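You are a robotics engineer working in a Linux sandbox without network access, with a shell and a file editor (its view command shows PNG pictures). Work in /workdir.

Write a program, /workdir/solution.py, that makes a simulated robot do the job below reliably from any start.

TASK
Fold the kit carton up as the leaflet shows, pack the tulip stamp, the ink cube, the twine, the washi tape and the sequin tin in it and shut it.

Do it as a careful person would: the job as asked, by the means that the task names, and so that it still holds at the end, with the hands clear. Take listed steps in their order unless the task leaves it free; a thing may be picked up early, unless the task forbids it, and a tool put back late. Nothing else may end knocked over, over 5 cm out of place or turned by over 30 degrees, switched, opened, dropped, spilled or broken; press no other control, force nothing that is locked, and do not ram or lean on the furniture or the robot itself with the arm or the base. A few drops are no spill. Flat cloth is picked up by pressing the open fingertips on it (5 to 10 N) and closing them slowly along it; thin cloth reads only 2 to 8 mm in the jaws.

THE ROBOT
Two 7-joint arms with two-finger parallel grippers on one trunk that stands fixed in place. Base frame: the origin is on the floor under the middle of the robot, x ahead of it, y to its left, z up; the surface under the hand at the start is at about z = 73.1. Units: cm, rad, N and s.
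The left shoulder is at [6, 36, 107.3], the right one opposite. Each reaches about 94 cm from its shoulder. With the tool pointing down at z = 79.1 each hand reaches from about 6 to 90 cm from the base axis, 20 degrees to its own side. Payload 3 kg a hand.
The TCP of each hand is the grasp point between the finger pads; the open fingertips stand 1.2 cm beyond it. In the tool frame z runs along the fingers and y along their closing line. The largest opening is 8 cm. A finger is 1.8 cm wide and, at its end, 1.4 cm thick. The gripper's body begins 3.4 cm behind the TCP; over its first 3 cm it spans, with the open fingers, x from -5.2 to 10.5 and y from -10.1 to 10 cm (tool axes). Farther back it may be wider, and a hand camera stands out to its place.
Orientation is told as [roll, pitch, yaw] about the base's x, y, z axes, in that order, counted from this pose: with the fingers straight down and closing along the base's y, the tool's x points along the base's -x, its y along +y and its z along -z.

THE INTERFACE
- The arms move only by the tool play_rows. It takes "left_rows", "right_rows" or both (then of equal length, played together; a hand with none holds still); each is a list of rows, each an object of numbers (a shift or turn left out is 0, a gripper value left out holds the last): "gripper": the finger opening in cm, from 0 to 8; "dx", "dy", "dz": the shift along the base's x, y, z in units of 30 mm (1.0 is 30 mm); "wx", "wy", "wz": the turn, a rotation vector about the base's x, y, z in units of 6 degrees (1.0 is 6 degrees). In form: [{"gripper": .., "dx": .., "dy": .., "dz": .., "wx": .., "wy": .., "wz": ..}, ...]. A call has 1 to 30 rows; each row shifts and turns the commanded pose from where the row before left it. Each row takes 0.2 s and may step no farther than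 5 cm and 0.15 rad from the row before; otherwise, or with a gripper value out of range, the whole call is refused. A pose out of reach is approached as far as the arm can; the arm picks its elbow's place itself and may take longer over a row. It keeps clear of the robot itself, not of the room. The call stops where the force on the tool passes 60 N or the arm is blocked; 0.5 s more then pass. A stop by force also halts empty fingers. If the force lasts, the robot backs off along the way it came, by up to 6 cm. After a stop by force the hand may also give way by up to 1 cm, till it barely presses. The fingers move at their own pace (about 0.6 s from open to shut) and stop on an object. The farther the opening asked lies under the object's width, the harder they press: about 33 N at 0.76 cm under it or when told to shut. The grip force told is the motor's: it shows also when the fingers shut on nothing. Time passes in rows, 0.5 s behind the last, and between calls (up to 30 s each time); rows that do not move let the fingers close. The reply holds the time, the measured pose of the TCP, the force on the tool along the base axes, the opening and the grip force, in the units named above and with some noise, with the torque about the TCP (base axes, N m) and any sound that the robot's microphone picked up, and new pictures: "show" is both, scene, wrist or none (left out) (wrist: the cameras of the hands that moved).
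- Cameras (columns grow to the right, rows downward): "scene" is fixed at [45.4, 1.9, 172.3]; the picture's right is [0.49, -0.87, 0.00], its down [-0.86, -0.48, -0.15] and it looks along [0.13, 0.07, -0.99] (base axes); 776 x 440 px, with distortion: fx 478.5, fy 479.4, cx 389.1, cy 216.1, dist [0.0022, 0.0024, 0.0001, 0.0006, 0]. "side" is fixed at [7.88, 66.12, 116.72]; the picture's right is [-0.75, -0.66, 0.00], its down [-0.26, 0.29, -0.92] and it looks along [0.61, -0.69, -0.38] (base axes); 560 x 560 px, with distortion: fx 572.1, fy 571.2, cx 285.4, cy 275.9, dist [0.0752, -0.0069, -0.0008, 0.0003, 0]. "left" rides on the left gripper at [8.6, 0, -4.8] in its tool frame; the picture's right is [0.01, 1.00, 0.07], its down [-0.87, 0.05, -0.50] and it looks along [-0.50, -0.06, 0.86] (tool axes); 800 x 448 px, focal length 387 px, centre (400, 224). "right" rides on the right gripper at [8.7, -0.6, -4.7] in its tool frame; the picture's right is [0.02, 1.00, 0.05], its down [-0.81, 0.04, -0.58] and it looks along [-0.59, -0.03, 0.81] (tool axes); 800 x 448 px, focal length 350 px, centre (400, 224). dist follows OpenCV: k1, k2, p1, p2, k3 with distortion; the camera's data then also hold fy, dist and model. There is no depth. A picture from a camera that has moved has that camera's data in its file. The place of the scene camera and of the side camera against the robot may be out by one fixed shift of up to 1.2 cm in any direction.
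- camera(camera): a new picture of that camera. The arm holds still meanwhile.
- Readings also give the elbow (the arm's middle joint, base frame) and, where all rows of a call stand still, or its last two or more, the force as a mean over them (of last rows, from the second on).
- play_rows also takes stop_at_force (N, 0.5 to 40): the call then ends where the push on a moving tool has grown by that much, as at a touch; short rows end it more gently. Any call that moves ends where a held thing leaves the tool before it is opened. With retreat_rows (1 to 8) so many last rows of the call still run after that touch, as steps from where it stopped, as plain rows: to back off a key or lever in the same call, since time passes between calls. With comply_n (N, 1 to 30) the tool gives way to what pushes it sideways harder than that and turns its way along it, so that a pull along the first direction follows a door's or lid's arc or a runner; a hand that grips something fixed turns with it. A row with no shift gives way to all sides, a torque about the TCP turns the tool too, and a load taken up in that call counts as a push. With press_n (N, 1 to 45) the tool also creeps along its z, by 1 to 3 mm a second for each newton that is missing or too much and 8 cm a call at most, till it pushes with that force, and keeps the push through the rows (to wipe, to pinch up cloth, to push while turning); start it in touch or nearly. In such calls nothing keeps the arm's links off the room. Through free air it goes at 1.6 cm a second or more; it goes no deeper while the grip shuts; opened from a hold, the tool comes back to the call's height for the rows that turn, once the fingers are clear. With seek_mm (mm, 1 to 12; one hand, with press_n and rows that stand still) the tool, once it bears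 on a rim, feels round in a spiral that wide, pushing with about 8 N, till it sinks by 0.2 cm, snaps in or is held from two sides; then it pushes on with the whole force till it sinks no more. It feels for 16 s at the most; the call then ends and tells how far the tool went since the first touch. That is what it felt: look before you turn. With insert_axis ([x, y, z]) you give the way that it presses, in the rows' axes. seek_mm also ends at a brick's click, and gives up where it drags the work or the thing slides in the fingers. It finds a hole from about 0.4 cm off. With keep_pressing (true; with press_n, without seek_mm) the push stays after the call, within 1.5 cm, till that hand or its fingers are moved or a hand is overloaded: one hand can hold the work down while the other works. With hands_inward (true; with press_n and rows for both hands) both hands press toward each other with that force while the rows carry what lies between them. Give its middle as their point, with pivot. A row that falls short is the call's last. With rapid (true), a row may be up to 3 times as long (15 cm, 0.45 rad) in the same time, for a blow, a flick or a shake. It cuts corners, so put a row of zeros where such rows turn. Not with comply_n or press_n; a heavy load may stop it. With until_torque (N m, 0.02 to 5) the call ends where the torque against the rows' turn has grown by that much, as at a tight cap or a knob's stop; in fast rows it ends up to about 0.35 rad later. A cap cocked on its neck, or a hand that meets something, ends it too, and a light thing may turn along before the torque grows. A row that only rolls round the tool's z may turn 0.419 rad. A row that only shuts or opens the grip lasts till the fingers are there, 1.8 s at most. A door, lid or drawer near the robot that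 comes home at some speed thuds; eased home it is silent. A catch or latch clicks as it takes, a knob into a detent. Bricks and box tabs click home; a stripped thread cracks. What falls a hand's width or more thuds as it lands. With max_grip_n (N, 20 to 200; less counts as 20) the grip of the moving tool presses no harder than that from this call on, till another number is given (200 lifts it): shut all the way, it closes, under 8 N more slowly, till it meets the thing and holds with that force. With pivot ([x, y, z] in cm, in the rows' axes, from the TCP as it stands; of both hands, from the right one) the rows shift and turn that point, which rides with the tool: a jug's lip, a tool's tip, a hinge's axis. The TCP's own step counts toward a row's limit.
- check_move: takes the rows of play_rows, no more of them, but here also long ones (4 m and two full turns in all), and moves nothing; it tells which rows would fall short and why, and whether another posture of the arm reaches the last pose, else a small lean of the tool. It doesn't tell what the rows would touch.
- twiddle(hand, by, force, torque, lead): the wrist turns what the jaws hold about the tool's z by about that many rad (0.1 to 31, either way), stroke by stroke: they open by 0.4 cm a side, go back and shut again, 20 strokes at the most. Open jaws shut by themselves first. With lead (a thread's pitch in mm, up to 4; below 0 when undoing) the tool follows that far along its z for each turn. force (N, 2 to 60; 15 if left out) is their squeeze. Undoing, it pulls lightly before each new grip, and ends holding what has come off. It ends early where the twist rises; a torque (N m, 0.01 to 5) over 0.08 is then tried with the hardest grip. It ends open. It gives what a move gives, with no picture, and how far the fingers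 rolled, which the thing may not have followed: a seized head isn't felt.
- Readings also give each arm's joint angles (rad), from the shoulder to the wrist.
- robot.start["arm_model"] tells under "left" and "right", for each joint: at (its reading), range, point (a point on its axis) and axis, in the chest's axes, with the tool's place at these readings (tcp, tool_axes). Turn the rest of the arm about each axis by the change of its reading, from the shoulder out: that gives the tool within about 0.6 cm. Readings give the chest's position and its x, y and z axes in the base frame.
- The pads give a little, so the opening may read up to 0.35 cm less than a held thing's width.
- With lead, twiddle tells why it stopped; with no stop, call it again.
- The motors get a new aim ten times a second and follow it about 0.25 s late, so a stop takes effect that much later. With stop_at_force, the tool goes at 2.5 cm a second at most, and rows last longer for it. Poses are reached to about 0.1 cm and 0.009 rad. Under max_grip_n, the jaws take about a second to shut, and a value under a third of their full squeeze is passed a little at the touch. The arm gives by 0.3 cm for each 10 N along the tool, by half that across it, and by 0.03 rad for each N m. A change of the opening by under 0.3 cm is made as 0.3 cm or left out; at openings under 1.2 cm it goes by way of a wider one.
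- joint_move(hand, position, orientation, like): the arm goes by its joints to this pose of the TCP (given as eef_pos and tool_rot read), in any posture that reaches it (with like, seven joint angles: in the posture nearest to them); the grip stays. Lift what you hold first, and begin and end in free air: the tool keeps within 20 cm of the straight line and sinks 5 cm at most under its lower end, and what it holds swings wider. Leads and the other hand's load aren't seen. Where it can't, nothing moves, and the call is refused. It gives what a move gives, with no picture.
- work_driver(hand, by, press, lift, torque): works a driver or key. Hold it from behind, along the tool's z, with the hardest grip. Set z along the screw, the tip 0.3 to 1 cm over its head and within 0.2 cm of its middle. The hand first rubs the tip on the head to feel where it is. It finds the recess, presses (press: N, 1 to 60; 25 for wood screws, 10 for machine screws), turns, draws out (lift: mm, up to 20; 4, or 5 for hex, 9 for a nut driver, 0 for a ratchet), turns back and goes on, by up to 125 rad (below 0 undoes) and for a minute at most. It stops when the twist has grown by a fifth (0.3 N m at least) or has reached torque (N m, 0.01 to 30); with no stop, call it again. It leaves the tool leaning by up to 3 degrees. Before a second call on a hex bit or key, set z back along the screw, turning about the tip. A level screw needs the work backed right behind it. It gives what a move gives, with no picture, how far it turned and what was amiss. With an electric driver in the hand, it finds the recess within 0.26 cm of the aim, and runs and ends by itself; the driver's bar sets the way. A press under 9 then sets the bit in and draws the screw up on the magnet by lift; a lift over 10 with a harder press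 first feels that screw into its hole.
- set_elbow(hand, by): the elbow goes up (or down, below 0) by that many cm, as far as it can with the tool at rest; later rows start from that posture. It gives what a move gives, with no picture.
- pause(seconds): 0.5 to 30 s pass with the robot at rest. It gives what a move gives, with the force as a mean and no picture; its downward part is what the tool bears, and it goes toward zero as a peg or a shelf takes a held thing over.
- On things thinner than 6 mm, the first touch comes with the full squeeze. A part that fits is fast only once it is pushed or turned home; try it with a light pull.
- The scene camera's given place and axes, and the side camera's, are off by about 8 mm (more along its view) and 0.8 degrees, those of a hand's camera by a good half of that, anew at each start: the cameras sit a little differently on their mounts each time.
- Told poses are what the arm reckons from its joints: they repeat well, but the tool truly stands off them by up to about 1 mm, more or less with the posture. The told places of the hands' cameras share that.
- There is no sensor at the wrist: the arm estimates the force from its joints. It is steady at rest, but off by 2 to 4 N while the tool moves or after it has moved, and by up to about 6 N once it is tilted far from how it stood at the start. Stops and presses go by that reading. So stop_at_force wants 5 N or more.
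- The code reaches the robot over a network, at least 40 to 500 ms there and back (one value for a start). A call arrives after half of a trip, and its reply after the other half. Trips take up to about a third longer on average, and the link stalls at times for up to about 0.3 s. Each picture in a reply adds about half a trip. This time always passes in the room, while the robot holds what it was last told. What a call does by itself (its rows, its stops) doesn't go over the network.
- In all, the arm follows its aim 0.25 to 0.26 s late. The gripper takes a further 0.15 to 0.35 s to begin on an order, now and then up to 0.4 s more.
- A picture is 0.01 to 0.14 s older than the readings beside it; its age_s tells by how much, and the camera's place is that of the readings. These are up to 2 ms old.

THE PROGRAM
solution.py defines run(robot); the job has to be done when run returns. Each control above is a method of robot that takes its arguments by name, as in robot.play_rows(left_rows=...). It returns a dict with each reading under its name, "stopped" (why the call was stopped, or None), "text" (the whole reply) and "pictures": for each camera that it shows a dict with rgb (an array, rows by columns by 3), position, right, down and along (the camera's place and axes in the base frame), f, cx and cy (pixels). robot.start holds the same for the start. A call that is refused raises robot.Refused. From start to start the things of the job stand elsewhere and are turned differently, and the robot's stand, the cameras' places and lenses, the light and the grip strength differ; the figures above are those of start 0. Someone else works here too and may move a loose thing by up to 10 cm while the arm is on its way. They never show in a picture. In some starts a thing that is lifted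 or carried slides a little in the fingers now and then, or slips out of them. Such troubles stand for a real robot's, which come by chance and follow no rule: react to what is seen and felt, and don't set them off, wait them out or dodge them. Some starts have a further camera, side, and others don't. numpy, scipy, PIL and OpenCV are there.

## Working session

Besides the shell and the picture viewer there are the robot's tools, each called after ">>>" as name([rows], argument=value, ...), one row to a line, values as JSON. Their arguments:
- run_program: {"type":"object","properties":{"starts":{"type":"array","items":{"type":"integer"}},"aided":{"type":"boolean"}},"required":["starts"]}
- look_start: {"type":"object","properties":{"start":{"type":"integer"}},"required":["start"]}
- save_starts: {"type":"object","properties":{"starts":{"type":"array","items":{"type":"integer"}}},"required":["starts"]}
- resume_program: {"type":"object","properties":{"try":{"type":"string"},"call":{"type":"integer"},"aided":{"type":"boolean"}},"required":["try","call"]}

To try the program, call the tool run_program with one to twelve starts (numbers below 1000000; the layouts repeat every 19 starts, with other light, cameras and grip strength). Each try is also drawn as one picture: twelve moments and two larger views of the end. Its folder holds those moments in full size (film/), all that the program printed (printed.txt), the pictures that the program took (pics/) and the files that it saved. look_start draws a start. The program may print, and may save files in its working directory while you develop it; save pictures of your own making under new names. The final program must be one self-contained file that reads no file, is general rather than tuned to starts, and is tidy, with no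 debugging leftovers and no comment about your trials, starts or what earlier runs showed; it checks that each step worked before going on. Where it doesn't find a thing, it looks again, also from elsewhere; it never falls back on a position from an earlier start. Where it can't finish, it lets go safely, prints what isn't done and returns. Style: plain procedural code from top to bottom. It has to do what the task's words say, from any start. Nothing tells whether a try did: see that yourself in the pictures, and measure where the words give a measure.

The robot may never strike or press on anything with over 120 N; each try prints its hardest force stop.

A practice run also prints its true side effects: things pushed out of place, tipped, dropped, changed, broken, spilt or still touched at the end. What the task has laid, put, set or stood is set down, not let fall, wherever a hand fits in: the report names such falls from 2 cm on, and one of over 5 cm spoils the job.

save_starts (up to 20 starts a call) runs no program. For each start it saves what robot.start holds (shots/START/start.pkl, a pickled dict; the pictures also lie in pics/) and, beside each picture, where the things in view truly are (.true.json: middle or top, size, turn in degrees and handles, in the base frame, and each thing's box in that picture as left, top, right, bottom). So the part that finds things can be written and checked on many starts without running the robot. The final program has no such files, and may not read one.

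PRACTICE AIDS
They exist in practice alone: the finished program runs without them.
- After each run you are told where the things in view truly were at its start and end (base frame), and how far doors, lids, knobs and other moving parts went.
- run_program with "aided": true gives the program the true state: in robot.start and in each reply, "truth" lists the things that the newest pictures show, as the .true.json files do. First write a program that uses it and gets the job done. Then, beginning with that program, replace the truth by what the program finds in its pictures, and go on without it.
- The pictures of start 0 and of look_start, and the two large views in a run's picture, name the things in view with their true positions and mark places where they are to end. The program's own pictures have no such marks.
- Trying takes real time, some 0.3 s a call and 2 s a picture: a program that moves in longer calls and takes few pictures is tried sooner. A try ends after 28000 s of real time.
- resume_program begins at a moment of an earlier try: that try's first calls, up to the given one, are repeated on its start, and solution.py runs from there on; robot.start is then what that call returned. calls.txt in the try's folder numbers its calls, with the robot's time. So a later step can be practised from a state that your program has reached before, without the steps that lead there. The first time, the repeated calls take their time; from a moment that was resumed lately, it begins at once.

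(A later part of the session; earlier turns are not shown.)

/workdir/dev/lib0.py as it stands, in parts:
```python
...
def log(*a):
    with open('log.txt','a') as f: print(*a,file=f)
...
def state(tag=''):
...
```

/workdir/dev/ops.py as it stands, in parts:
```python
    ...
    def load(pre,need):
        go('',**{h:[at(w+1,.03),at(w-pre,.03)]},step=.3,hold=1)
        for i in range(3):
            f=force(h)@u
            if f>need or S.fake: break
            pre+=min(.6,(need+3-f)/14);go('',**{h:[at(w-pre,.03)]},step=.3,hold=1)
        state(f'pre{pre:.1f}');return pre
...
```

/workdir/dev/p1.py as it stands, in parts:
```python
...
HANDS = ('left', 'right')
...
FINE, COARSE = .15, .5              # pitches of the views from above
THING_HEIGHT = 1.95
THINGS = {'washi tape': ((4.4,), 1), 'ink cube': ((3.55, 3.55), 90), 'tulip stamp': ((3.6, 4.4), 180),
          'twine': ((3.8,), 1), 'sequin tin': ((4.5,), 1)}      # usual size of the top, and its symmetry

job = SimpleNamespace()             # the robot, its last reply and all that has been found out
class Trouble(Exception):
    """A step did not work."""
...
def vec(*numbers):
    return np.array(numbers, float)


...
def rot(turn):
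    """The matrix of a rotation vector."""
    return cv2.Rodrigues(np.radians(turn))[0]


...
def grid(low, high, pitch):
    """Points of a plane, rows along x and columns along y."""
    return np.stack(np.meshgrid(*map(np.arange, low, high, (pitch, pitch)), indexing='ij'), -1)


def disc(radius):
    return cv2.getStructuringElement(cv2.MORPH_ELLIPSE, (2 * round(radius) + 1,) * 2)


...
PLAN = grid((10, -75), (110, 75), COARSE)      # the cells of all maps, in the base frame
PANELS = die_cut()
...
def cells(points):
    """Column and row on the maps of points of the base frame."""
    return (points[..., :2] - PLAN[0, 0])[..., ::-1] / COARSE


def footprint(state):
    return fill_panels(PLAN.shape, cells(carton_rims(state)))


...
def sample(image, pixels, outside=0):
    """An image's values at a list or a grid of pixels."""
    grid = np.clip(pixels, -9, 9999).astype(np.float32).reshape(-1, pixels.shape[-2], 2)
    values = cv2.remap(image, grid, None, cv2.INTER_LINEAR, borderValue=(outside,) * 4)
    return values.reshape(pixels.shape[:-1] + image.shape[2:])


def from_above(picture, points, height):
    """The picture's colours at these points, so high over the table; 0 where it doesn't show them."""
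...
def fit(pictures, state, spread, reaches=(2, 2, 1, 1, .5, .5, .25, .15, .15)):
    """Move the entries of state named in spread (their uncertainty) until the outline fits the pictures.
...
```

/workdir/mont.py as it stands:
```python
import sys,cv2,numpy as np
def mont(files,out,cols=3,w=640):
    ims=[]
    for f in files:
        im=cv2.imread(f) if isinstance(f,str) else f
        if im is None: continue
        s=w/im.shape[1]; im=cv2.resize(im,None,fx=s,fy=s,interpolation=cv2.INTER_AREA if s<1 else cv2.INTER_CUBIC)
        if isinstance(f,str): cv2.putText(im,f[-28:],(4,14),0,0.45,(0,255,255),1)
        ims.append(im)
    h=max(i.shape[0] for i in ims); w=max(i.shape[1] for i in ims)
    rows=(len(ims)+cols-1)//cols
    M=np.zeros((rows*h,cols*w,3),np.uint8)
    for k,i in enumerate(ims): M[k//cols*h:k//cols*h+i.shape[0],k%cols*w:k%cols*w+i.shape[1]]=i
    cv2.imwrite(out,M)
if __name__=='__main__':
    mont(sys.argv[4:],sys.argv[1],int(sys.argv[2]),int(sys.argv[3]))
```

View /workdir/v/a.jpg

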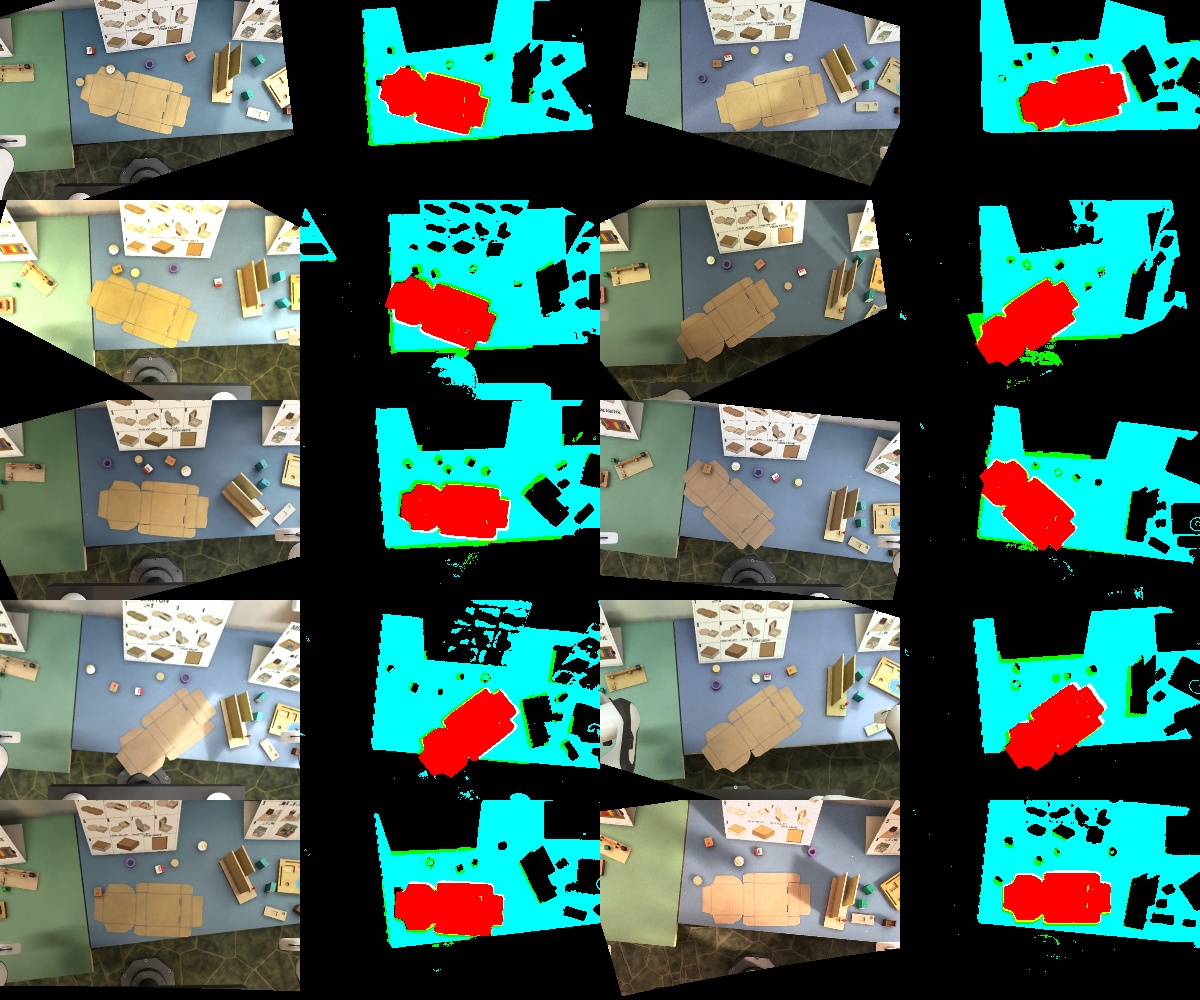

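```bash
cd /workdir && cat > dev/p2.py <<'E'


# ---------------------------------------------------------------- seeing the table and the things

def bare_table(picture):
    """The cells where a picture shows the smooth surface that lies around the carton."""
    colours = from_above(picture, PLAN, 0)
    shown = colours[..., 1] > 0
    tones = cv2.medianBlur(np.log(colours + 15).astype(np.float32), 3)
    tint = np.dstack([np.diff(tones), tones[..., 1]])
    around = (cv2.dilate(footprint(job.state), disc(12 / COARSE)) > footprint(job.state)) & shown
    if not around.any():
        return around
    bluer = around & (tint[..., 1] >= np.median(tint[around, 1]))
    off = abs(tint - np.median(tint[bluer], 0))
    smooth = cv2.morphologyEx(tones, cv2.MORPH_GRADIENT, disc(1)).max(-1) < .17
    _, patches = cv2.connectedComponents(cv2.erode(np.uint8(smooth & shown & (off < (.25, .2, 1)).all(-1)), disc(1)))
    sure = np.bincount(patches[around & (off < (.08, .06, .3)).all(-1) & (patches > 0)], minlength=patches.max() + 1)
    return cv2.dilate(np.uint8(sure[patches] > 60), disc(2)) > 0


def map_table(pictures):
    """Find the table's front left corner, its bare part, and how far each cell is from anything large on it."""
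    bare = np.any([bare_table(picture) for picture in pictures], 0)
    if bare.sum() < 500:
        raise Trouble('the table was not seen')
    fits = []
    for yaw in np.arange(-25, 25, .5):
        inward = PLAN[bare] @ rot(yaw * Z)[:2, :2] * (1, -1)
        corner = np.percentile(inward, .2, axis=0)
        fits.append(((inward < corner + 1.5).sum(), yaw, tuple(corner)))
    _, yaw, corner = max(fits)
    axes = rot(yaw * Z)[:2, :2] * (1, -1)
    inside = (PLAN @ axes > corner).all(-1)
    carton = cv2.dilate(footprint(job.state), disc(2)) > 0
    large = cv2.morphologyEx(np.uint8(inside & ~bare & ~carton), cv2.MORPH_OPEN, disc(4 / COARSE))
    job.table = SimpleNamespace(corner=axes @ corner, axes=axes, yaw=yaw)
    job.bare = (bare | carton) & inside
    job.room = cv2.distanceTransform(1 - large, cv2.DIST_L2, 5) * COARSE


def edge_field(image, faint):
    """Strength and doubled direction of the edges in an image; steps well over faint all count alike."""
    down, right = np.gradient(cv2.GaussianBlur(image, (0, 0), .7).reshape(*image.shape[:2], -1), axis=(0, 1))
    field = np.dstack([(right ** 2 - down ** 2).sum(-1), (2 * right * down).sum(-1)])
    return field / (np.linalg.norm(field, axis=-1, keepdims=True) + faint ** 2)


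def top_face(size, yaw):
    """The edge field of a disc (one length) or of a rectangle (two lengths), summing to one."""
    points = grid((-3.3, -3.3), (3.4, 3.4), FINE) @ rot(yaw * Z)[:2, :2]
    beyond = np.linalg.norm(points, axis=-1) - size / 2 if len(size) == 1 else (abs(points) - size / 2).max(-1)
    field = edge_field(np.clip(.5 - beyond / FINE, 0, 1), 9)
    return (field / np.linalg.norm(field, axis=-1).sum()).astype(np.float32)


def spot_things(picture, low, high):
    """The things that a picture shows between two corners: each by the outline of its top and by its colours."""
    points = grid(low, high, FINE)
    colours = from_above(picture, points, THING_HEIGHT)
    tones = np.log(colours + 15)
    red, green, blue = np.moveaxis(tones, -1, 0)
    field = edge_field(tones, .05)

    def mean(values, radius):
        patch = disc(radius / FINE)
        return cv2.filter2D(values.astype(np.float32), -1, patch / patch.sum())

    scarlet = (red - green > .6) & (red - blue > .3) & (green - blue < .6 * (red - green))
    leafy = (green - red > .08) & (green - blue > .25)
    purple = (np.minimum(red, blue) - green > .1) & (red + blue - 2 * green > .55) & (blue > red)
    lettered = mean(np.linalg.norm(edge_field(tones, .1), axis=-1), 1.1)
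    pale = np.clip((mean(green, 1.4) - cv2.erode(mean(green, .2), disc(2.7 / FINE))) / .3, 0, 1)
    cues = {'washi tape': mean(purple, 2.2) / .25,
            'ink cube': np.minimum(mean(scarlet, 2) / .08, mean(abs(red - blue) < .4, 1.4) / .4),
            'tulip stamp': np.minimum(mean(scarlet, 1.6) / .04, 4 * mean(red - blue > .3, 1.5) - 2),
            'twine': np.minimum(mean(leafy, 3) / .02 + .8, pale) * (lettered < .1),
            'sequin tin': pale * (lettered >= .1) * (mean(scarlet, 2) < .02)}
    allowed = (sample(job.room, cells(points)) > 0) & (mean(colours[..., 1] == 0, 2) < .01)
    found = {}
    for name, (size, symmetry) in THINGS.items():
        for scale in (.9, .95, 1, 1.05, 1.1):
            for yaw in np.arange(0, symmetry, 7.5):
                face = top_face(vec(*size) * scale, yaw)
                score = sum(cv2.filter2D(field[..., i], -1, face[..., i]) for i in (0, 1))
                score *= np.clip(cues[name], 0, 1) * allowed
                best = np.unravel_index(score.argmax(), score.shape)
                if score[best] > (found[name].score if name in found else .45):
                    found[name] = SimpleNamespace(at=points[best], yaw=yaw, size=vec(*size) * scale, score=score[best])
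        if name in found and found[name].score > .7:
            allowed &= np.linalg.norm(points - found[name].at, axis=-1) > 2.5
    return found
E
cat > dev/v5.py <<'E'
import pickle,sys,glob,time
sys.path[:0]=['.','dev']
from mont import mont
exec(open('dev/p1.py').read()+open('dev/p2.py').read())
ims=[]
for d in sorted(glob.glob('runs/042*')):
    out,T=pickle.load(open(d+'/survey.pkl','rb'));c=T['kit carton']
    job.state={'x':c['centre'][0],'y':c['centre'][1],'yaw':c['yaw'],'z':73,**{k:0 for k in PANELS},**{(n,i):0 for n in('scene',)+HANDS for i in range(6)}}
    pics=[{**p,'name':k} for t,k,p,_ in out]
    sp={'x':2,'y':2,'yaw':4,'z':1.5,**{(n,i):s for n,s in(('scene',.8),('left',.4),('right',.4)) for i in range(6)}}
    job.state,seen=fit(pics,job.state,sp,(3,2,2,1,1,.5,.5,.25,.15,.15))
    t=time.time();map_table([pics[i] for i in(0,1,2,5,6)])
    F=[spot_things(p,(55,-50),(95,45)) for p in (pics[0],pics[1],pics[5])]
    print(d[-2:],'%.1f'%(time.time()-t),'dz %.2f'%(job.state['z']-c['foot_top_z'][0]),job.table.corner.round(1),job.table.yaw,*[n[:3]+':'+','.join('%.1f/%.2f'%(np.linalg.norm(f[n].at-T[n]['centre'][:2]),f[n].score) if n in f else '-' for f in F) for n in THINGS])
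    im=from_above(pics[0],PLAN,0)[...,::-1].astype('u1');m=np.dstack([job.bare*255,job.bare*0,(job.room==0)*255]).astype('u1')
    ims.append(cv2.addWeighted(im,.7,m,.45,0)[::-1,::-1])
mont(ims,'v/a.jpg',4,360)
E
python3 dev/v5.py
```

```text
38 7.4 dz 0.28 [37.1 39.5] 4.0 was:0.2/0.87,0.1/0.76,0.2/0.88 ink:0.5/0.88,1.1/0.82,0.8/0.84 tul:0.3/0.93,-,0.1/0.92 twi:0.3/0.93,0.1/0.93,- seq:0.6/0.94,0.4/0.93,0.5/0.90
39 7.3 dz 0.23 [43.6 31.6] 1.5 was:0.3/0.78,0.1/0.82,- ink:0.2/0.87,0.2/0.87,0.2/0.86 tul:0.2/0.89,0.1/0.87,- twi:0.1/0.95,-,0.4/0.67 seq:0.2/0.94,-,0.2/0.93
40 7.1 dz 0.10 [33.6 28.9] 2.5 was:-,0.2/0.82,0.2/0.86 ink:-,-,0.1/0.88 tul:-,-,- twi:0.0/0.74,0.1/0.93,0.1/0.96 seq:0.5/0.93,1.7/0.60,10.6/0.62
41 7.2 dz 0.10 [39.4 33.6] 1.5 was:1.2/0.51,0.0/0.92,0.2/0.91 ink:0.3/0.88,-,0.1/0.90 tul:0.4/0.90,0.1/0.87,0.2/0.87 twi:0.1/0.76,-,0.1/0.88 seq:0.7/0.97,0.1/0.96,0.4/0.95
42 6.8 dz 0.52 [35.5 30.7] 3.5 was:0.3/0.90,0.2/0.93,0.3/0.92 ink:0.2/0.91,0.1/0.90,0.3/0.91 tul:0.2/0.94,0.1/0.93,0.1/0.94 twi:0.0/0.97,0.2/0.96,0.0/0.98 seq:0.2/0.97,0.3/0.96,0.2/0.97
43 7.1 dz 0.15 [41.5 36. ] -6.5 was:0.2/0.86,0.2/0.75,0.1/0.91 ink:0.3/0.86,2.6/0.46,0.1/0.87 tul:0.2/0.79,0.1/0.76,0.2/0.78 twi:0.4/0.95,-,0.2/0.93 seq:0.4/0.96,0.2/0.95,0.3/0.97
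44 7.5 dz 0.00 [35.2 37.4] -5.0 was:-,0.0/0.82,0.2/0.87 ink:0.2/0.80,0.2/0.91,0.2/0.87 tul:0.2/0.87,0.2/0.92,- twi:0.2/0.72,0.2/0.91,0.2/0.94 seq:0.4/0.94,0.4/0.96,-
45 7.5 dz 0.11 [34.4 31.3] 4.0 was:0.5/0.79,0.2/0.88,2.4/0.65 ink:0.1/0.82,0.1/0.82,0.1/0.86 tul:-,-,0.0/0.92 twi:0.1/0.94,0.1/0.95,0.1/0.95 seq:0.4/0.91,0.2/0.91,0.2/0.89
46 7.0 dz 0.33 [37.3 29.1] 6.0 was:0.1/0.90,0.2/0.93,0.4/0.92 ink:0.2/0.84,0.1/0.90,0.2/0.90 tul:0.1/0.85,0.1/0.89,- twi:0.2/0.75,0.0/0.92,0.0/0.93 seq:0.3/0.93,-,-
47 7.0 dz 0.08 [49.7 35.7] -6.0 was:-,-,0.2/0.81 ink:0.3/0.80,-,0.3/0.80 tul:0.3/0.89,-,- twi:0.3/0.73,0.2/0.91,- seq:0.1/0.94,0.2/0.92,0.3/0.91
```

View /workdir/v/a.jpg

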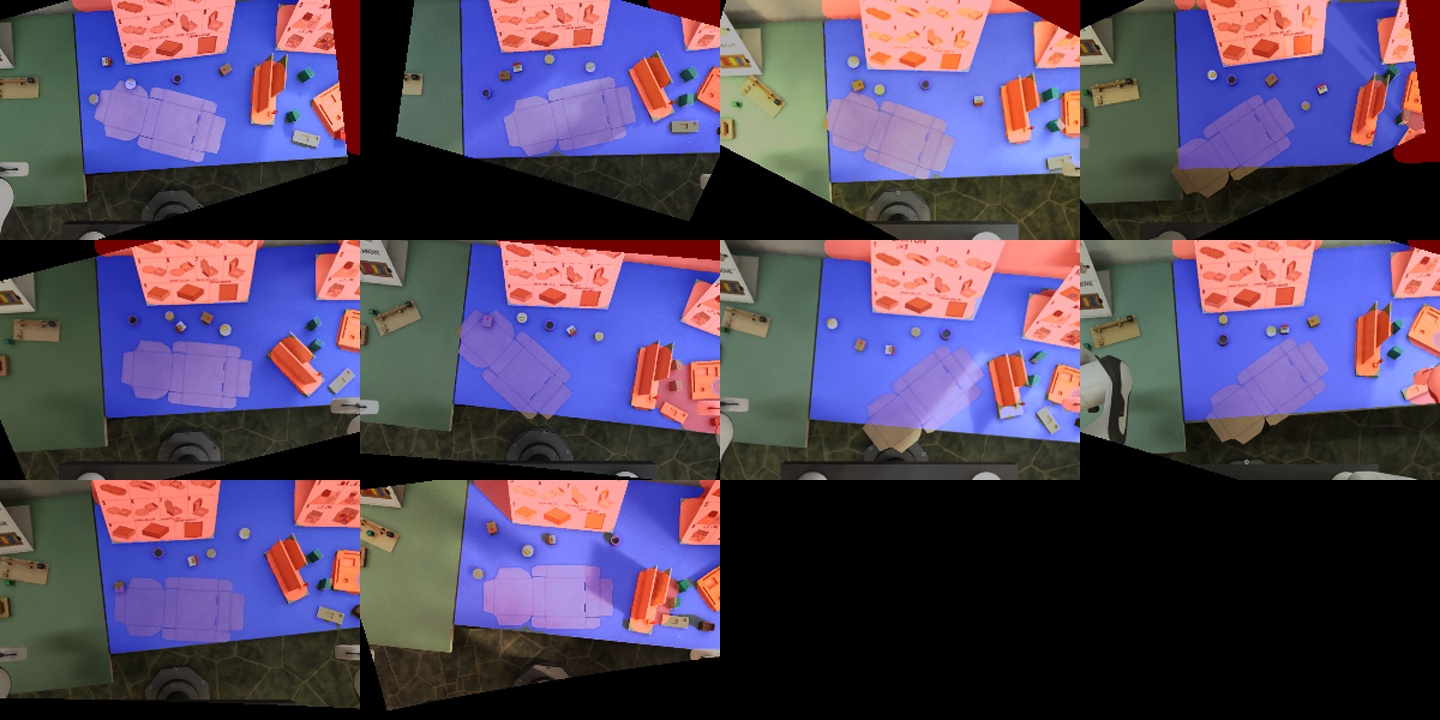

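```bash
cd /workdir && cat > dev/v7.py <<'E'
import pickle,sys,glob,time
sys.path[:0]=['.','dev']
from mont import mont
exec(open('dev/p1.py').read()+open('dev/p2.py').read())
ims=[]
for d in sorted(glob.glob('runs/042*')):
    out,T=pickle.load(open(d+'/survey.pkl','rb'));c=T['kit carton']
    job.state={'x':c['centre'][0],'y':c['centre'][1],'yaw':c['yaw'],'z':c['foot_top_z'][0],**{k:0 for k in PANELS},**{(n,i):0 for n in('scene',)+HANDS for i in range(6)}}
    pics=[{**p,'name':k} for t,k,p,_ in out]
    sp={'x':2,'y':2,'yaw':4,**{(n,i):s for n,s in(('scene',.8),('left',.4),('right',.4)) for i in range(6)}}
    job.state,seen=fit(pics,job.state,sp,(3,2,2,1,1,.5,.5,.25,.15,.15))
    if d[-2:] not in('40','45','47','44','41'): continue
    for p in (pics[0],pics[1],pics[5]):
        ims.append(np.hstack([from_above(p,grid((-4,-4),(4,4),.1)+T[n]['centre'][:2],2) for n in THINGS])[...,::-1].astype('u1'))
        f=lambda n,r:np.log(from_above(p,grid((-r,-r),(r,r),.1)+T[n]['centre'][:2],2).reshape(-1,3)+15)
        a=f('tulip stamp',1.3);rg=a[:,0]-a[:,1];w=f('washi tape',1.8);k=w[:,0]+w[:,2]-2*w[:,1]
        print(d[-2:],p['name'][0],'tulip',-np.diff(a[rg>=np.percentile(rg,93)].mean(0)).round(2),'wood',-np.diff(np.median(a,0)).round(2),'washi',-np.diff(w[k>=np.median(k)].mean(0)).round(2),'tin',-np.diff(np.median(f('sequin tin',1.3),0)).round(2),'table',-np.diff(np.median(f('washi tape',6),0)).round(2))
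mont(ims,'v/a.jpg',3,400)
E
python3 dev/v7.py
```

```text
40 s tulip [0.76 1.69] wood [0.22 0.8 ] washi [ 0.21 -0.26] tin [0.   0.16] table [-0.09  0.01]
40 l tulip [1.2  1.26] wood [0.38 0.67] washi [ 0.32 -0.41] tin [0.1  0.02] table [-0.01 -0.13]
40 r tulip [0.98 0.72] wood [0.24 0.64] washi [ 0.2  -0.34] tin [-0. -0.] table [-0.15  0.02]
41 s tulip [1.04 0.04] wood [0.36 0.41] washi [ 0.17 -0.29] tin [0.03 0.21] table [-0.13 -0.03]
41 l tulip [ 0.93 -0.06] wood [0.22 0.41] washi [ 0.14 -0.45] tin [-0.    0.04] table [-0.21 -0.13]
41 r tulip [ 1.1 -0. ] wood [0.33 0.39] washi [ 0.2  -0.39] tin [-0.03  0.01] table [-0.13 -0.11]
44 s tulip [0.75 0.07] wood [0.24 0.28] washi [ 0.12 -0.33] tin [0.01 0.09] table [-0.12 -0.13]
44 l tulip [ 1.15 -0.1 ] wood [0.28 0.38] washi [ 0.17 -0.38] tin [0.08 0.11] table [-0.17 -0.13]
44 r tulip [0.62 0.35] wood [-0. -0.] washi [ 0.21 -0.38] tin [-0. -0.] table [-0.13 -0.12]
45 s tulip [0.7  0.51] wood [0.17 0.49] washi [ 0.21 -0.38] tin [-0.02  0.16] table [-0.11 -0.16]
45 l tulip [0.66 0.42] wood [-0. -0.] washi [ 0.28 -0.43] tin [-0.01  0.07] table [-0.08 -0.16]
45 r tulip [0.97 0.43] wood [0.3  0.47] washi [ 0.09 -0.13] tin [0.05 0.08] table [ 0.33 -0.28]
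47 s tulip [ 1.28 -0.07] wood [0.47 0.49] washi [ 0.38 -0.34] tin [0.07 0.13] table [-0.01 -0.09]
47 l tulip [-0. -0.] wood [-0. -0.] washi [-0. -0.] tin [0.03 0.04] table [-0. -0.]
47 r tulip [-0. -0.] wood [-0. -0.] washi [ 0.32 -0.47] tin [-0.  0.] table [-0.13 -0.16]
```

View /workdir/v/a.jpg

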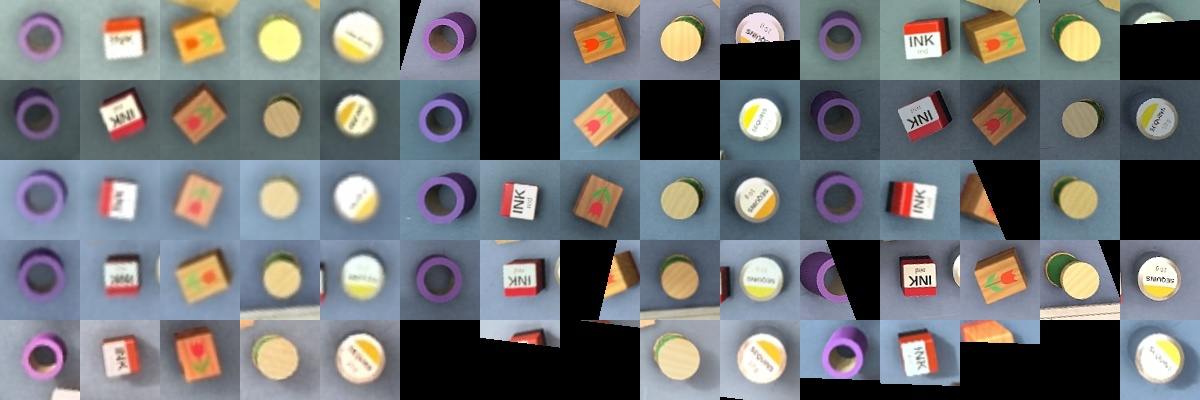

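```bash
cd /workdir && ls runs/040*; cat dev/e8.py; cut -c1-190 runs/040*/log.txt; cut -c1-190 runs/038*/log.txt | head -24
```

```text
calls.txt
film
film.png
log.txt
pics
printed.txt
replies.jsonl
solution.py
def main(robot):
    S.ang.update({k:90 for k in 'Ls Rs Lfe Rfe Lbe Rbe fw wt iw Lw Rw'.split()})
    if S.fake: shift(-10);top(tool(90,-18))
    overfold('left','fl',(0,30.06),Y,4.19,tool(0,5),17,95,more=0)
    go('',left=[((0,38,14),tool(0,0))]);frame()
    back();shut()
a t417 n2 L[-0.03,38.03,16.01] F[0,-1,1] g7.98 R[-0.11,-7.77,16.03] F[-1,1,0] g7.96 C[0.0,0.0,0.1] y0 t0 Ls=89 Rs=89 Rfe=90 Lbe=90 Rbe=90 fw=90 wt=82 iw=98
top t423 n4 L[-0.07,38.04,16.02] F[0,0,0] g7.98 R[0.04,-9.4,6.37] F[-3,1,22] g7.96 C[0.1,0.0,0.1] y0 t0 Ls=89 Rs=89 Rfe=90 Lbe=90 Rbe=90 fw=90 wt=82 iw=98
near t428 n5 L[-0.03,38.05,4.05] F[-1,0,1] g7.98 R[-0.05,-9.4,6.37] F[-4,1,20] g7.96 C[0.0,0.0,0.1] y0 t0 Ls=89 Rs=89 Rfe=90 Lbe=90 fw=90 wt=82 iw=98
tip t430 n6 L[0.04,38.02,3.96] F[-1,1,2] g7.98 R[-0.04,-10.84,6.25] F[-2,0,17] g7.96 C[0.1,-0.3,2.4] y0 t15 Ls=89 Rs=89 Rfe=90 Lbe=90 fw=90 wt=82 iw=98 lid=-1
under t432 n7 L[0.03,33.02,4.01] F[0,-1,2] g7.98 R[-0.03,-10.84,6.25] F[-2,0,17] g7.96 C[0.1,-0.3,2.4] y0 t15 Ls=89 Rs=89 Rfe=90 fw=90 wt=82 iw=98 lid=-1
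untip t434 n8 L[0.01,33.05,3.98] F[0,-1,2] g7.98 R[-0.03,-9.49,6.36] F[-4,-2,22] g7.96 C[0.1,0.1,0.3] y0 t1 Ls=89 Rs=89 Rfe=90 fw=90 wt=82 iw=98 lid=6
up t439 n9 L[0.01,5.93,24.06] F[-1,1,0] g7.98 R[0.05,-9.46,6.36] F[-2,0,21] g7.96 C[0.2,0.1,0.3] y0 t1 Ls=89 Rs=89 Rfe=90 fw=90 wt=82 iw=98 lid=11 fl=2
side t439 n10 L[0.01,5.93,24.06] F[-1,1,0] g7.98 R[0.05,-9.46,6.36] F[-2,0,21] g7.96 C[0.2,0.1,0.3] y0 t1 Ls=89 Rs=89 fw=90 wt=82 iw=98 lid=11 fl=2
down t445 n11 L[0.01,38.57,9.2] F[-1,-1,2] g7.98 R[0.08,-9.37,6.38] F[0,2,20] g7.96 C[0.2,0.1,0.1] y0 t0 Ls=89 Rs=89 Lbe=90 Rbe=90 fw=90 wt=82 iw=98 fl=1
side t445 n12 L[0.01,38.57,9.2] F[-1,-1,2] g7.98 R[0.08,-9.37,6.38] F[0,2,20] g7.96 C[0.2,0.1,0.1] y0 t0 Ls=89 Rs=89 Lbe=90 Rbe=90 fw=90 wt=82 iw=98 fl=1
above t449 n13 L[0.08,24.04,23.04] F[0,0,1] g7.98 R[-0.11,-9.49,6.38] F[-1,3,22] g7.96 C[0.0,0.0,0.2] y0 t0 Ls=89 Rs=89 fw=90 wt=82 iw=98 fl=1
l t449 n14 L[0.08,24.04,23.04] F[0,0,1] g7.98 R[-0.11,-9.49,6.38] F[-1,3,22] g7.96 C[0.0,0.0,0.2] y0 t0 Ls=89 Rs=89 fw=90 wt=82 iw=98 fl=1
flat t454 n15 L[0.18,29.12,1.73] F[0,0,1] g7.98 R[-0.13,-9.5,6.45] F[1,0,2] g7.96 C[0.0,0.0,0.1] y0 t0 Ls=89 Rs=89 fw=90 wt=82 iw=98 lid=-2 fl=1 STOP:stopped in row 13 (left hand): the force
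over t586 n2 L[0.04,36.6,2.52] F[-2,0,1] g0.0 R[-0.12,-9.38,6.39] F[-4,1,23] g8.0 C[0.0,0.0,0.1] y0 t0 Ls=89 Rs=89 Rfe=90 fw=90 wt=82 iw=98 Rw=96 fl=23
fold t594 n4 L[0.09,31.04,4.67] F[0,3,0] g0.0 R[-0.09,-9.4,6.39] F[-3,0,23] g8.0 C[0.1,0.0,0.1] y0 t0 Ls=89 Rfe=90 fw=90 wt=82 iw=98 lid=1 Lw=96 Rw=96 fl=98
dwelt t604 n5 L[0.07,31.02,4.66] F[-1,3,0] g0.0 R[-0.08,-9.41,6.39] F[-3,0,23] g8.0 C[0.1,0.0,0.1] y0 t0 Ls=89 Rfe=90 fw=90 wt=82 iw=98 lid=1 Lw=96 Rw=96 fl=98
off t608 n6 L[-0.02,32.9,12.26] F[0,1,0] g0.0 R[-0.07,-9.37,6.39] F[-3,0,23] g8.0 C[0.1,0.0,0.1] y0 t0 Ls=89 Rs=89 Rfe=90 fw=90 wt=82 iw=98 Rw=96 fl=57
near t615 n8 L[0.05,37.55,3.79] F[1,0,2] g7.96 R[-0.16,-9.36,6.39] F[-4,0,23] g8.0 C[0.0,0.0,0.1] y0 t0 Ls=89 Rs=89 Rfe=90 fw=90 wt=82 iw=98 Rw=96 fl=57
tip t617 n9 L[0.06,37.54,3.78] F[1,0,2] g7.96 R[-0.13,-11.06,6.23] F[-1,0,19] g8.0 C[0.0,-0.5,2.8] y0 t18 Ls=89 Rs=89 Rfe=90 Lbe=90 fw=90 wt=82 iw=97 lid=-1 fl=57
side t617 n10 L[0.06,37.54,3.78] F[1,0,2] g7.96 R[-0.13,-11.06,6.23] F[-1,0,19] g8.0 C[0.0,-0.5,2.8] y0 t18 Ls=89 Rs=89 Lbe=90 Rbe=90 fw=90 wt=82 iw=97 lid=-1 fl=57
under t620 n11 L[0.08,28.6,3.81] F[-1,2,2] g7.96 R[-0.13,-11.07,6.22] F[-1,0,18] g8.0 C[0.0,-0.5,2.8] y0 t18 Ls=89 Rs=89 fw=90 wt=82 iw=97 Lw=96 Rw=96 fl=72
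untip t622 n12 L[0.05,28.57,3.79] F[-1,0,0] g7.98 R[-0.12,-9.44,6.4] F[-3,-2,21] g8.0 C[0.0,0.0,0.4] y0 t2 Ls=89 Rs=89 fw=90 wt=83 iw=96 lid=6 Lw=96 Rw=96 fl=57
up t627 n13 L[0.07,6.89,19.59] F[-1,2,2] g7.96 R[-0.09,-9.41,6.4] F[-2,-1,21] g8.0 C[0.1,0.0,0.2] y0 t1 Ls=89 Rs=89 fw=90 wt=83 iw=96 lid=12 Lw=96 Rw=96 fl=57
dwelt t637 n14 L[0.08,6.92,19.59] F[-1,2,2] g7.96 R[-0.08,-9.4,6.4] F[-2,-1,21] g8.0 C[0.1,0.0,0.2] y0 t1 Ls=89 Rs=89 fw=90 wt=83 iw=96 lid=12 Lw=96 Rw=96 fl=57
side t637 n15 L[0.08,6.92,19.59] F[-1,2,2] g7.96 R[-0.08,-9.4,6.4] F[-2,-1,21] g8.0 C[0.1,0.0,0.2] y0 t1 Ls=89 Rs=89 fw=90 wt=83 iw=96 lid=12 Lw=96 Rw=96 fl=57
down t643 n16 L[0.07,37.59,8.78] F[0,0,1] g7.96 R[-0.09,-9.36,6.37] F[-2,0,22] g8.0 C[0.1,0.0,0.1] y0 t0 Ls=89 Rs=89 Lbe=90 Rbe=90 fw=90 wt=83 iw=96 fl=57
side t643 n17 L[0.07,37.59,8.78] F[0,0,1] g7.96 R[-0.09,-9.36,6.37] F[-2,0,22] g8.0 C[0.1,0.0,0.1] y0 t0 Ls=89 Rs=89 Lbe=90 Rbe=90 fw=90 wt=83 iw=96 fl=57
lift t647 n19 L[-0.01,37.55,8.76] F[0,0,1] g7.96 R[-0.39,-9.4,9.46] F[-1,1,0] g7.98 C[-0.1,0.0,0.1] y0 t0 Ls=89 Rs=89 Lbe=90 Rbe=90 fw=90 wt=83 iw=96 fl=57
edge t651 n21 L[0.06,37.59,8.78] F[0,1,2] g7.96 R[0.01,-9.84,6.0] F[0,1,16] g7.98 C[0.0,0.0,0.1] y0 t0 Ls=89 Rs=89 Lbe=90 Rbe=90 fw=90 wt=83 iw=96 fl=57
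under t653 n22 L[0.08,28.04,5.67] F[-1,1,2] g7.96 R[0.02,-9.84,6.0] F[-2,2,18] g7.98 C[0.0,0.0,0.1] y0 t0 Ls=89 Rs=89 fw=90 wt=83 iw=96 Lw=96 Rw=96 fl=57
up t658 n23 L[0.08,7.61,19.73] F[-1,2,0] g7.96 R[0.04,-9.93,6.02] F[-2,1,17] g7.98 C[0.0,0.0,0.3] y0 t1 Ls=89 Rs=89 fw=90 wt=83 iw=96 lid=9 Lw=96 Rw=96 fl=57
lid46 t663 n24 L[0.09,5.57,10.31] F[1,0,5] g7.96 R[0.06,-9.85,5.99] F[-1,2,16] g7.98 C[0.0,0.0,0.1] y0 t0 Lbe=90 Rbe=90 fw=90 wt=83 iw=96 bw=90 lid=46 Lw=96 Rw=96
away t666 n25 L[0.1,5.55,10.33] F[0,0,4] g7.96 R[-0.01,-16.87,7.08] F[0,4,1] g7.98 C[0.0,-0.1,0.1] y0 t0 Lbe=90 Rbe=90 fw=90 wt=83 iw=96 bw=90 lid=45 Lw=96 Rw=96
lid66 t668 n26 L[0.13,4.48,8.86] F[0,0,4] g7.96 R[-0.01,-16.87,7.09] F[0,4,1] g7.98 C[0.0,-0.5,0.1] y0 t0 Lbe=90 Rbe=90 fw=90 wt=83 iw=96 bw=90 lid=63 Lw=96 Rw=96
take t675 n28 L[0.12,4.48,8.82] F[0,1,1] g7.96 R[-0.03,-6.6,10.57] F[0,1,0] g4.39 C[0.0,0.2,0.1] y0 t0 Lbe=90 Rbe=90 fw=90 wt=83 iw=96 bw=90 lid=72 Rw=96 fl=57
leave t679 n30 L[0.09,12.37,10.43] F[1,0,1] g7.96 R[-0.02,-6.6,10.58] F[2,1,1] g4.39 C[0.0,0.4,0.1] y0 t0 Lbe=90 Rbe=90 fw=90 wt=83 iw=96 bw=90 lid=71 Lw=96 fl=57
block t682 n31 L[0.2,9.32,4.93] F[0,3,2] g7.96 R[0.0,-6.76,10.62] F[0,-2,2] g4.41 C[0.0,-1.0,0.1] y0 t0 Lbe=90 Rbe=90 fw=90 wt=83 iw=96 bw=90 lid=69 Lw=96 fl=85
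```

```bash
cd /workdir && sed -n '/^def main/,$p' runs/040*/solution.py; grep -h -o 'heard[^|]*' runs/0*/log.txt | sort | uniq -c; grep -h -o 'STOP:.*' runs/0*/log.txt | cut -c1-110| sort | uniq -c | sort -rn | head -8; cut -c1-200 runs/031*/log.txt | tail -16; python3 -c "
import pickle
s=pickle.load(open('shots/3/start.pkl','rb'));print({k:type(v).__name__ for k,v in s['pictures']['scene'].items()})"
```

```text
def main(robot):
    S.ang.update({k:90 for k in 'Ls Rs Lfe Rfe Lbe Rbe fw wt iw'.split()})
    if S.fake: shift(-10)
    S.show=['left','right'];S.work=['left','right']
    go('a',right=[((0,-8,16),tool(45,-10),8)],left=[((0,38,16),tool(0,5),8)])
    top(tool(90,-18))
    p,R=S.cmd['right'];q,Q,_=push(10,0,55,18.5)
    go('near',left=[((0,38,14),tool(90,20),8),(q+5*Y,Q,8)])
    go('tip',right=[(p-S.F@V(0,1.4,0),R)],world=True,step=.3,hold=1)
    go('under',left=[(q,Q,8)],step=2)
    go('untip',right=[(p,R)],world=True,step=.3,hold=1)
    S.ang.update(bw=90,lid=10)
    go('up',left=[push(b,a,55,s) for b,a,s in np.linspace((10,0,18.5),(90,13,18.5),20)],hold=1);cam('side');state('side')
    S.ang.update(bw=30,lid=0)
    go('down',left=[push(b,a,55,18.5) for b,a in np.linspace((90,13),(18,0),16)]+[push(18,0,55,25)],hold=1);cam('side');state('side');frame()
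    R=tool(90,20)
    go('above',left=[(V(0,36,23),R,8),(V(0,24,23),R,8)]);cam('left');state('l')
    S.ang.update(bw=0,lid=0)
    go('flat',left=[(lidpt(b,0,14,.15)-corner(R,Y),R,8) for b in np.linspace(45,0,10)],hold=1);cam('left');state('l')
    go('rel',left=[(lidpt(b,0,14,.15)-corner(R,Y),R,8) for b in np.linspace(0,45,10)],hold=1);cam('left');state('l')
    go('flat',left=[(lidpt(b,0,14,.15)-corner(R,Y),R,8) for b in np.linspace(45,-1,10)],hold=1);dwell(15)
    lift('right',18);cam('side');state('side')
    go('rel',left=[(lidpt(b,0,14,.15)-corner(R,Y),R,8) for b in np.linspace(0,45,10)],hold=1);cam('left');state('l')
      1 heard: click,click
      7 STOP:stopped in row 14 (right hand): the force on the tool changed by as much as was 
      4 STOP:stopped in row 14 (left hand): the force on the tool changed by as much as was a
      3 STOP:stopped in row 15 (right hand): the force on the tool changed by as much as was 
      3 STOP:stopped in row 15 (left hand): the force on the tool changed by as much as was a
      1 STOP:stopped in row 8 (right hand): the force on the tool changed by as much as was a |stopped in row 8 (right
      1 STOP:stopped in row 8 (left hand): the force on the tool passed its limit at 60 N (th
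      1 STOP:stopped in row 7 (right hand): the force on the tool passed its limit at 69 N (t
      1 STOP:stopped in row 6 (right hand): the force on the tool passed its limit at 62 N (t
z0.3 t367 n2 R[-0.19,-8.34,2.59] F[-6,-4,15] g0.92 C[0.0,0.0,0.1] y0 t0 Lfe=90 Rfe=90 fw=90 wt=71 iw=109
z0.6 t369 n3 R[-0.18,-8.34,2.58] F[-6,-4,19] g0.92 C[0.0,0.0,0.1] y0 t0 Lfe=90 Rfe=90 fw=90 wt=71 iw=109
z0.9 t370 n4 R[-0.17,-8.33,2.58] F[-8,-5,25] g0.92 C[0.0,0.0,0.1] y0 t0 Lfe=90 Rfe=90 fw=90 wt=72 iw=109
z1.2 t372 n5 R[-0.17,-8.33,2.57] F[-11,-8,34] g0.92 C[0.0,0.0,0.1] y0 t0 Lfe=90 Rfe=90 fw=90 wt=72 iw=108
g1.05 t376 n7 R[-0.12,-8.34,2.59] F[2,2,-1] g1.05 C[0.0,0.0,0.2] y0 t0 Lfe=90 Rfe=90 fw=90 wt=74 iw=105
g0 t378 n8 R[-0.16,-8.38,2.5] F[0,-1,0] g0.92 C[0.0,0.0,0.1] y0 t0 Lfe=90 Rfe=90 fw=90 wt=75 iw=105
g8 t381 n9 R[-0.11,-8.33,2.56] F[-1,0,-1] g8.0 C[0.0,0.0,0.1] y0 t0 Lfe=90 Rfe=90 fw=90 wt=74 iw=104
up t385 n11 R[-0.27,-8.35,3.34] F[-1,1,-1] g8.0 C[0.0,0.0,0.1] y0 t0 Lfe=90 Rfe=90 fw=90 wt=82 iw=97 |heard: click,click
up t390 n12 R[-0.12,-8.35,12.34] F[-1,1,1] g8.0 C[0.0,0.0,0.1] y0 t0 Lfe=90 Rfe=90 fw=90 wt=82 iw=97
lift t394 n15 R[-0.04,-8.36,12.28] F[-1,1,0] g8.0 C[-0.2,0.1,0.1] y0 t0 Lfe=90 Rfe=90 Lbe=90 fw=90 wt=82 iw=97
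{'position': 'ndarray', 'right': 'ndarray', 'down': 'ndarray', 'along': 'ndarray', 'f': 'float', 'cx': 'float', 'cy': 'float', 'fy': 'float', 'dist': 'ndarray', 'model': 'str', 'age_s': 'float', 'rgb': 'ndarray'}
```

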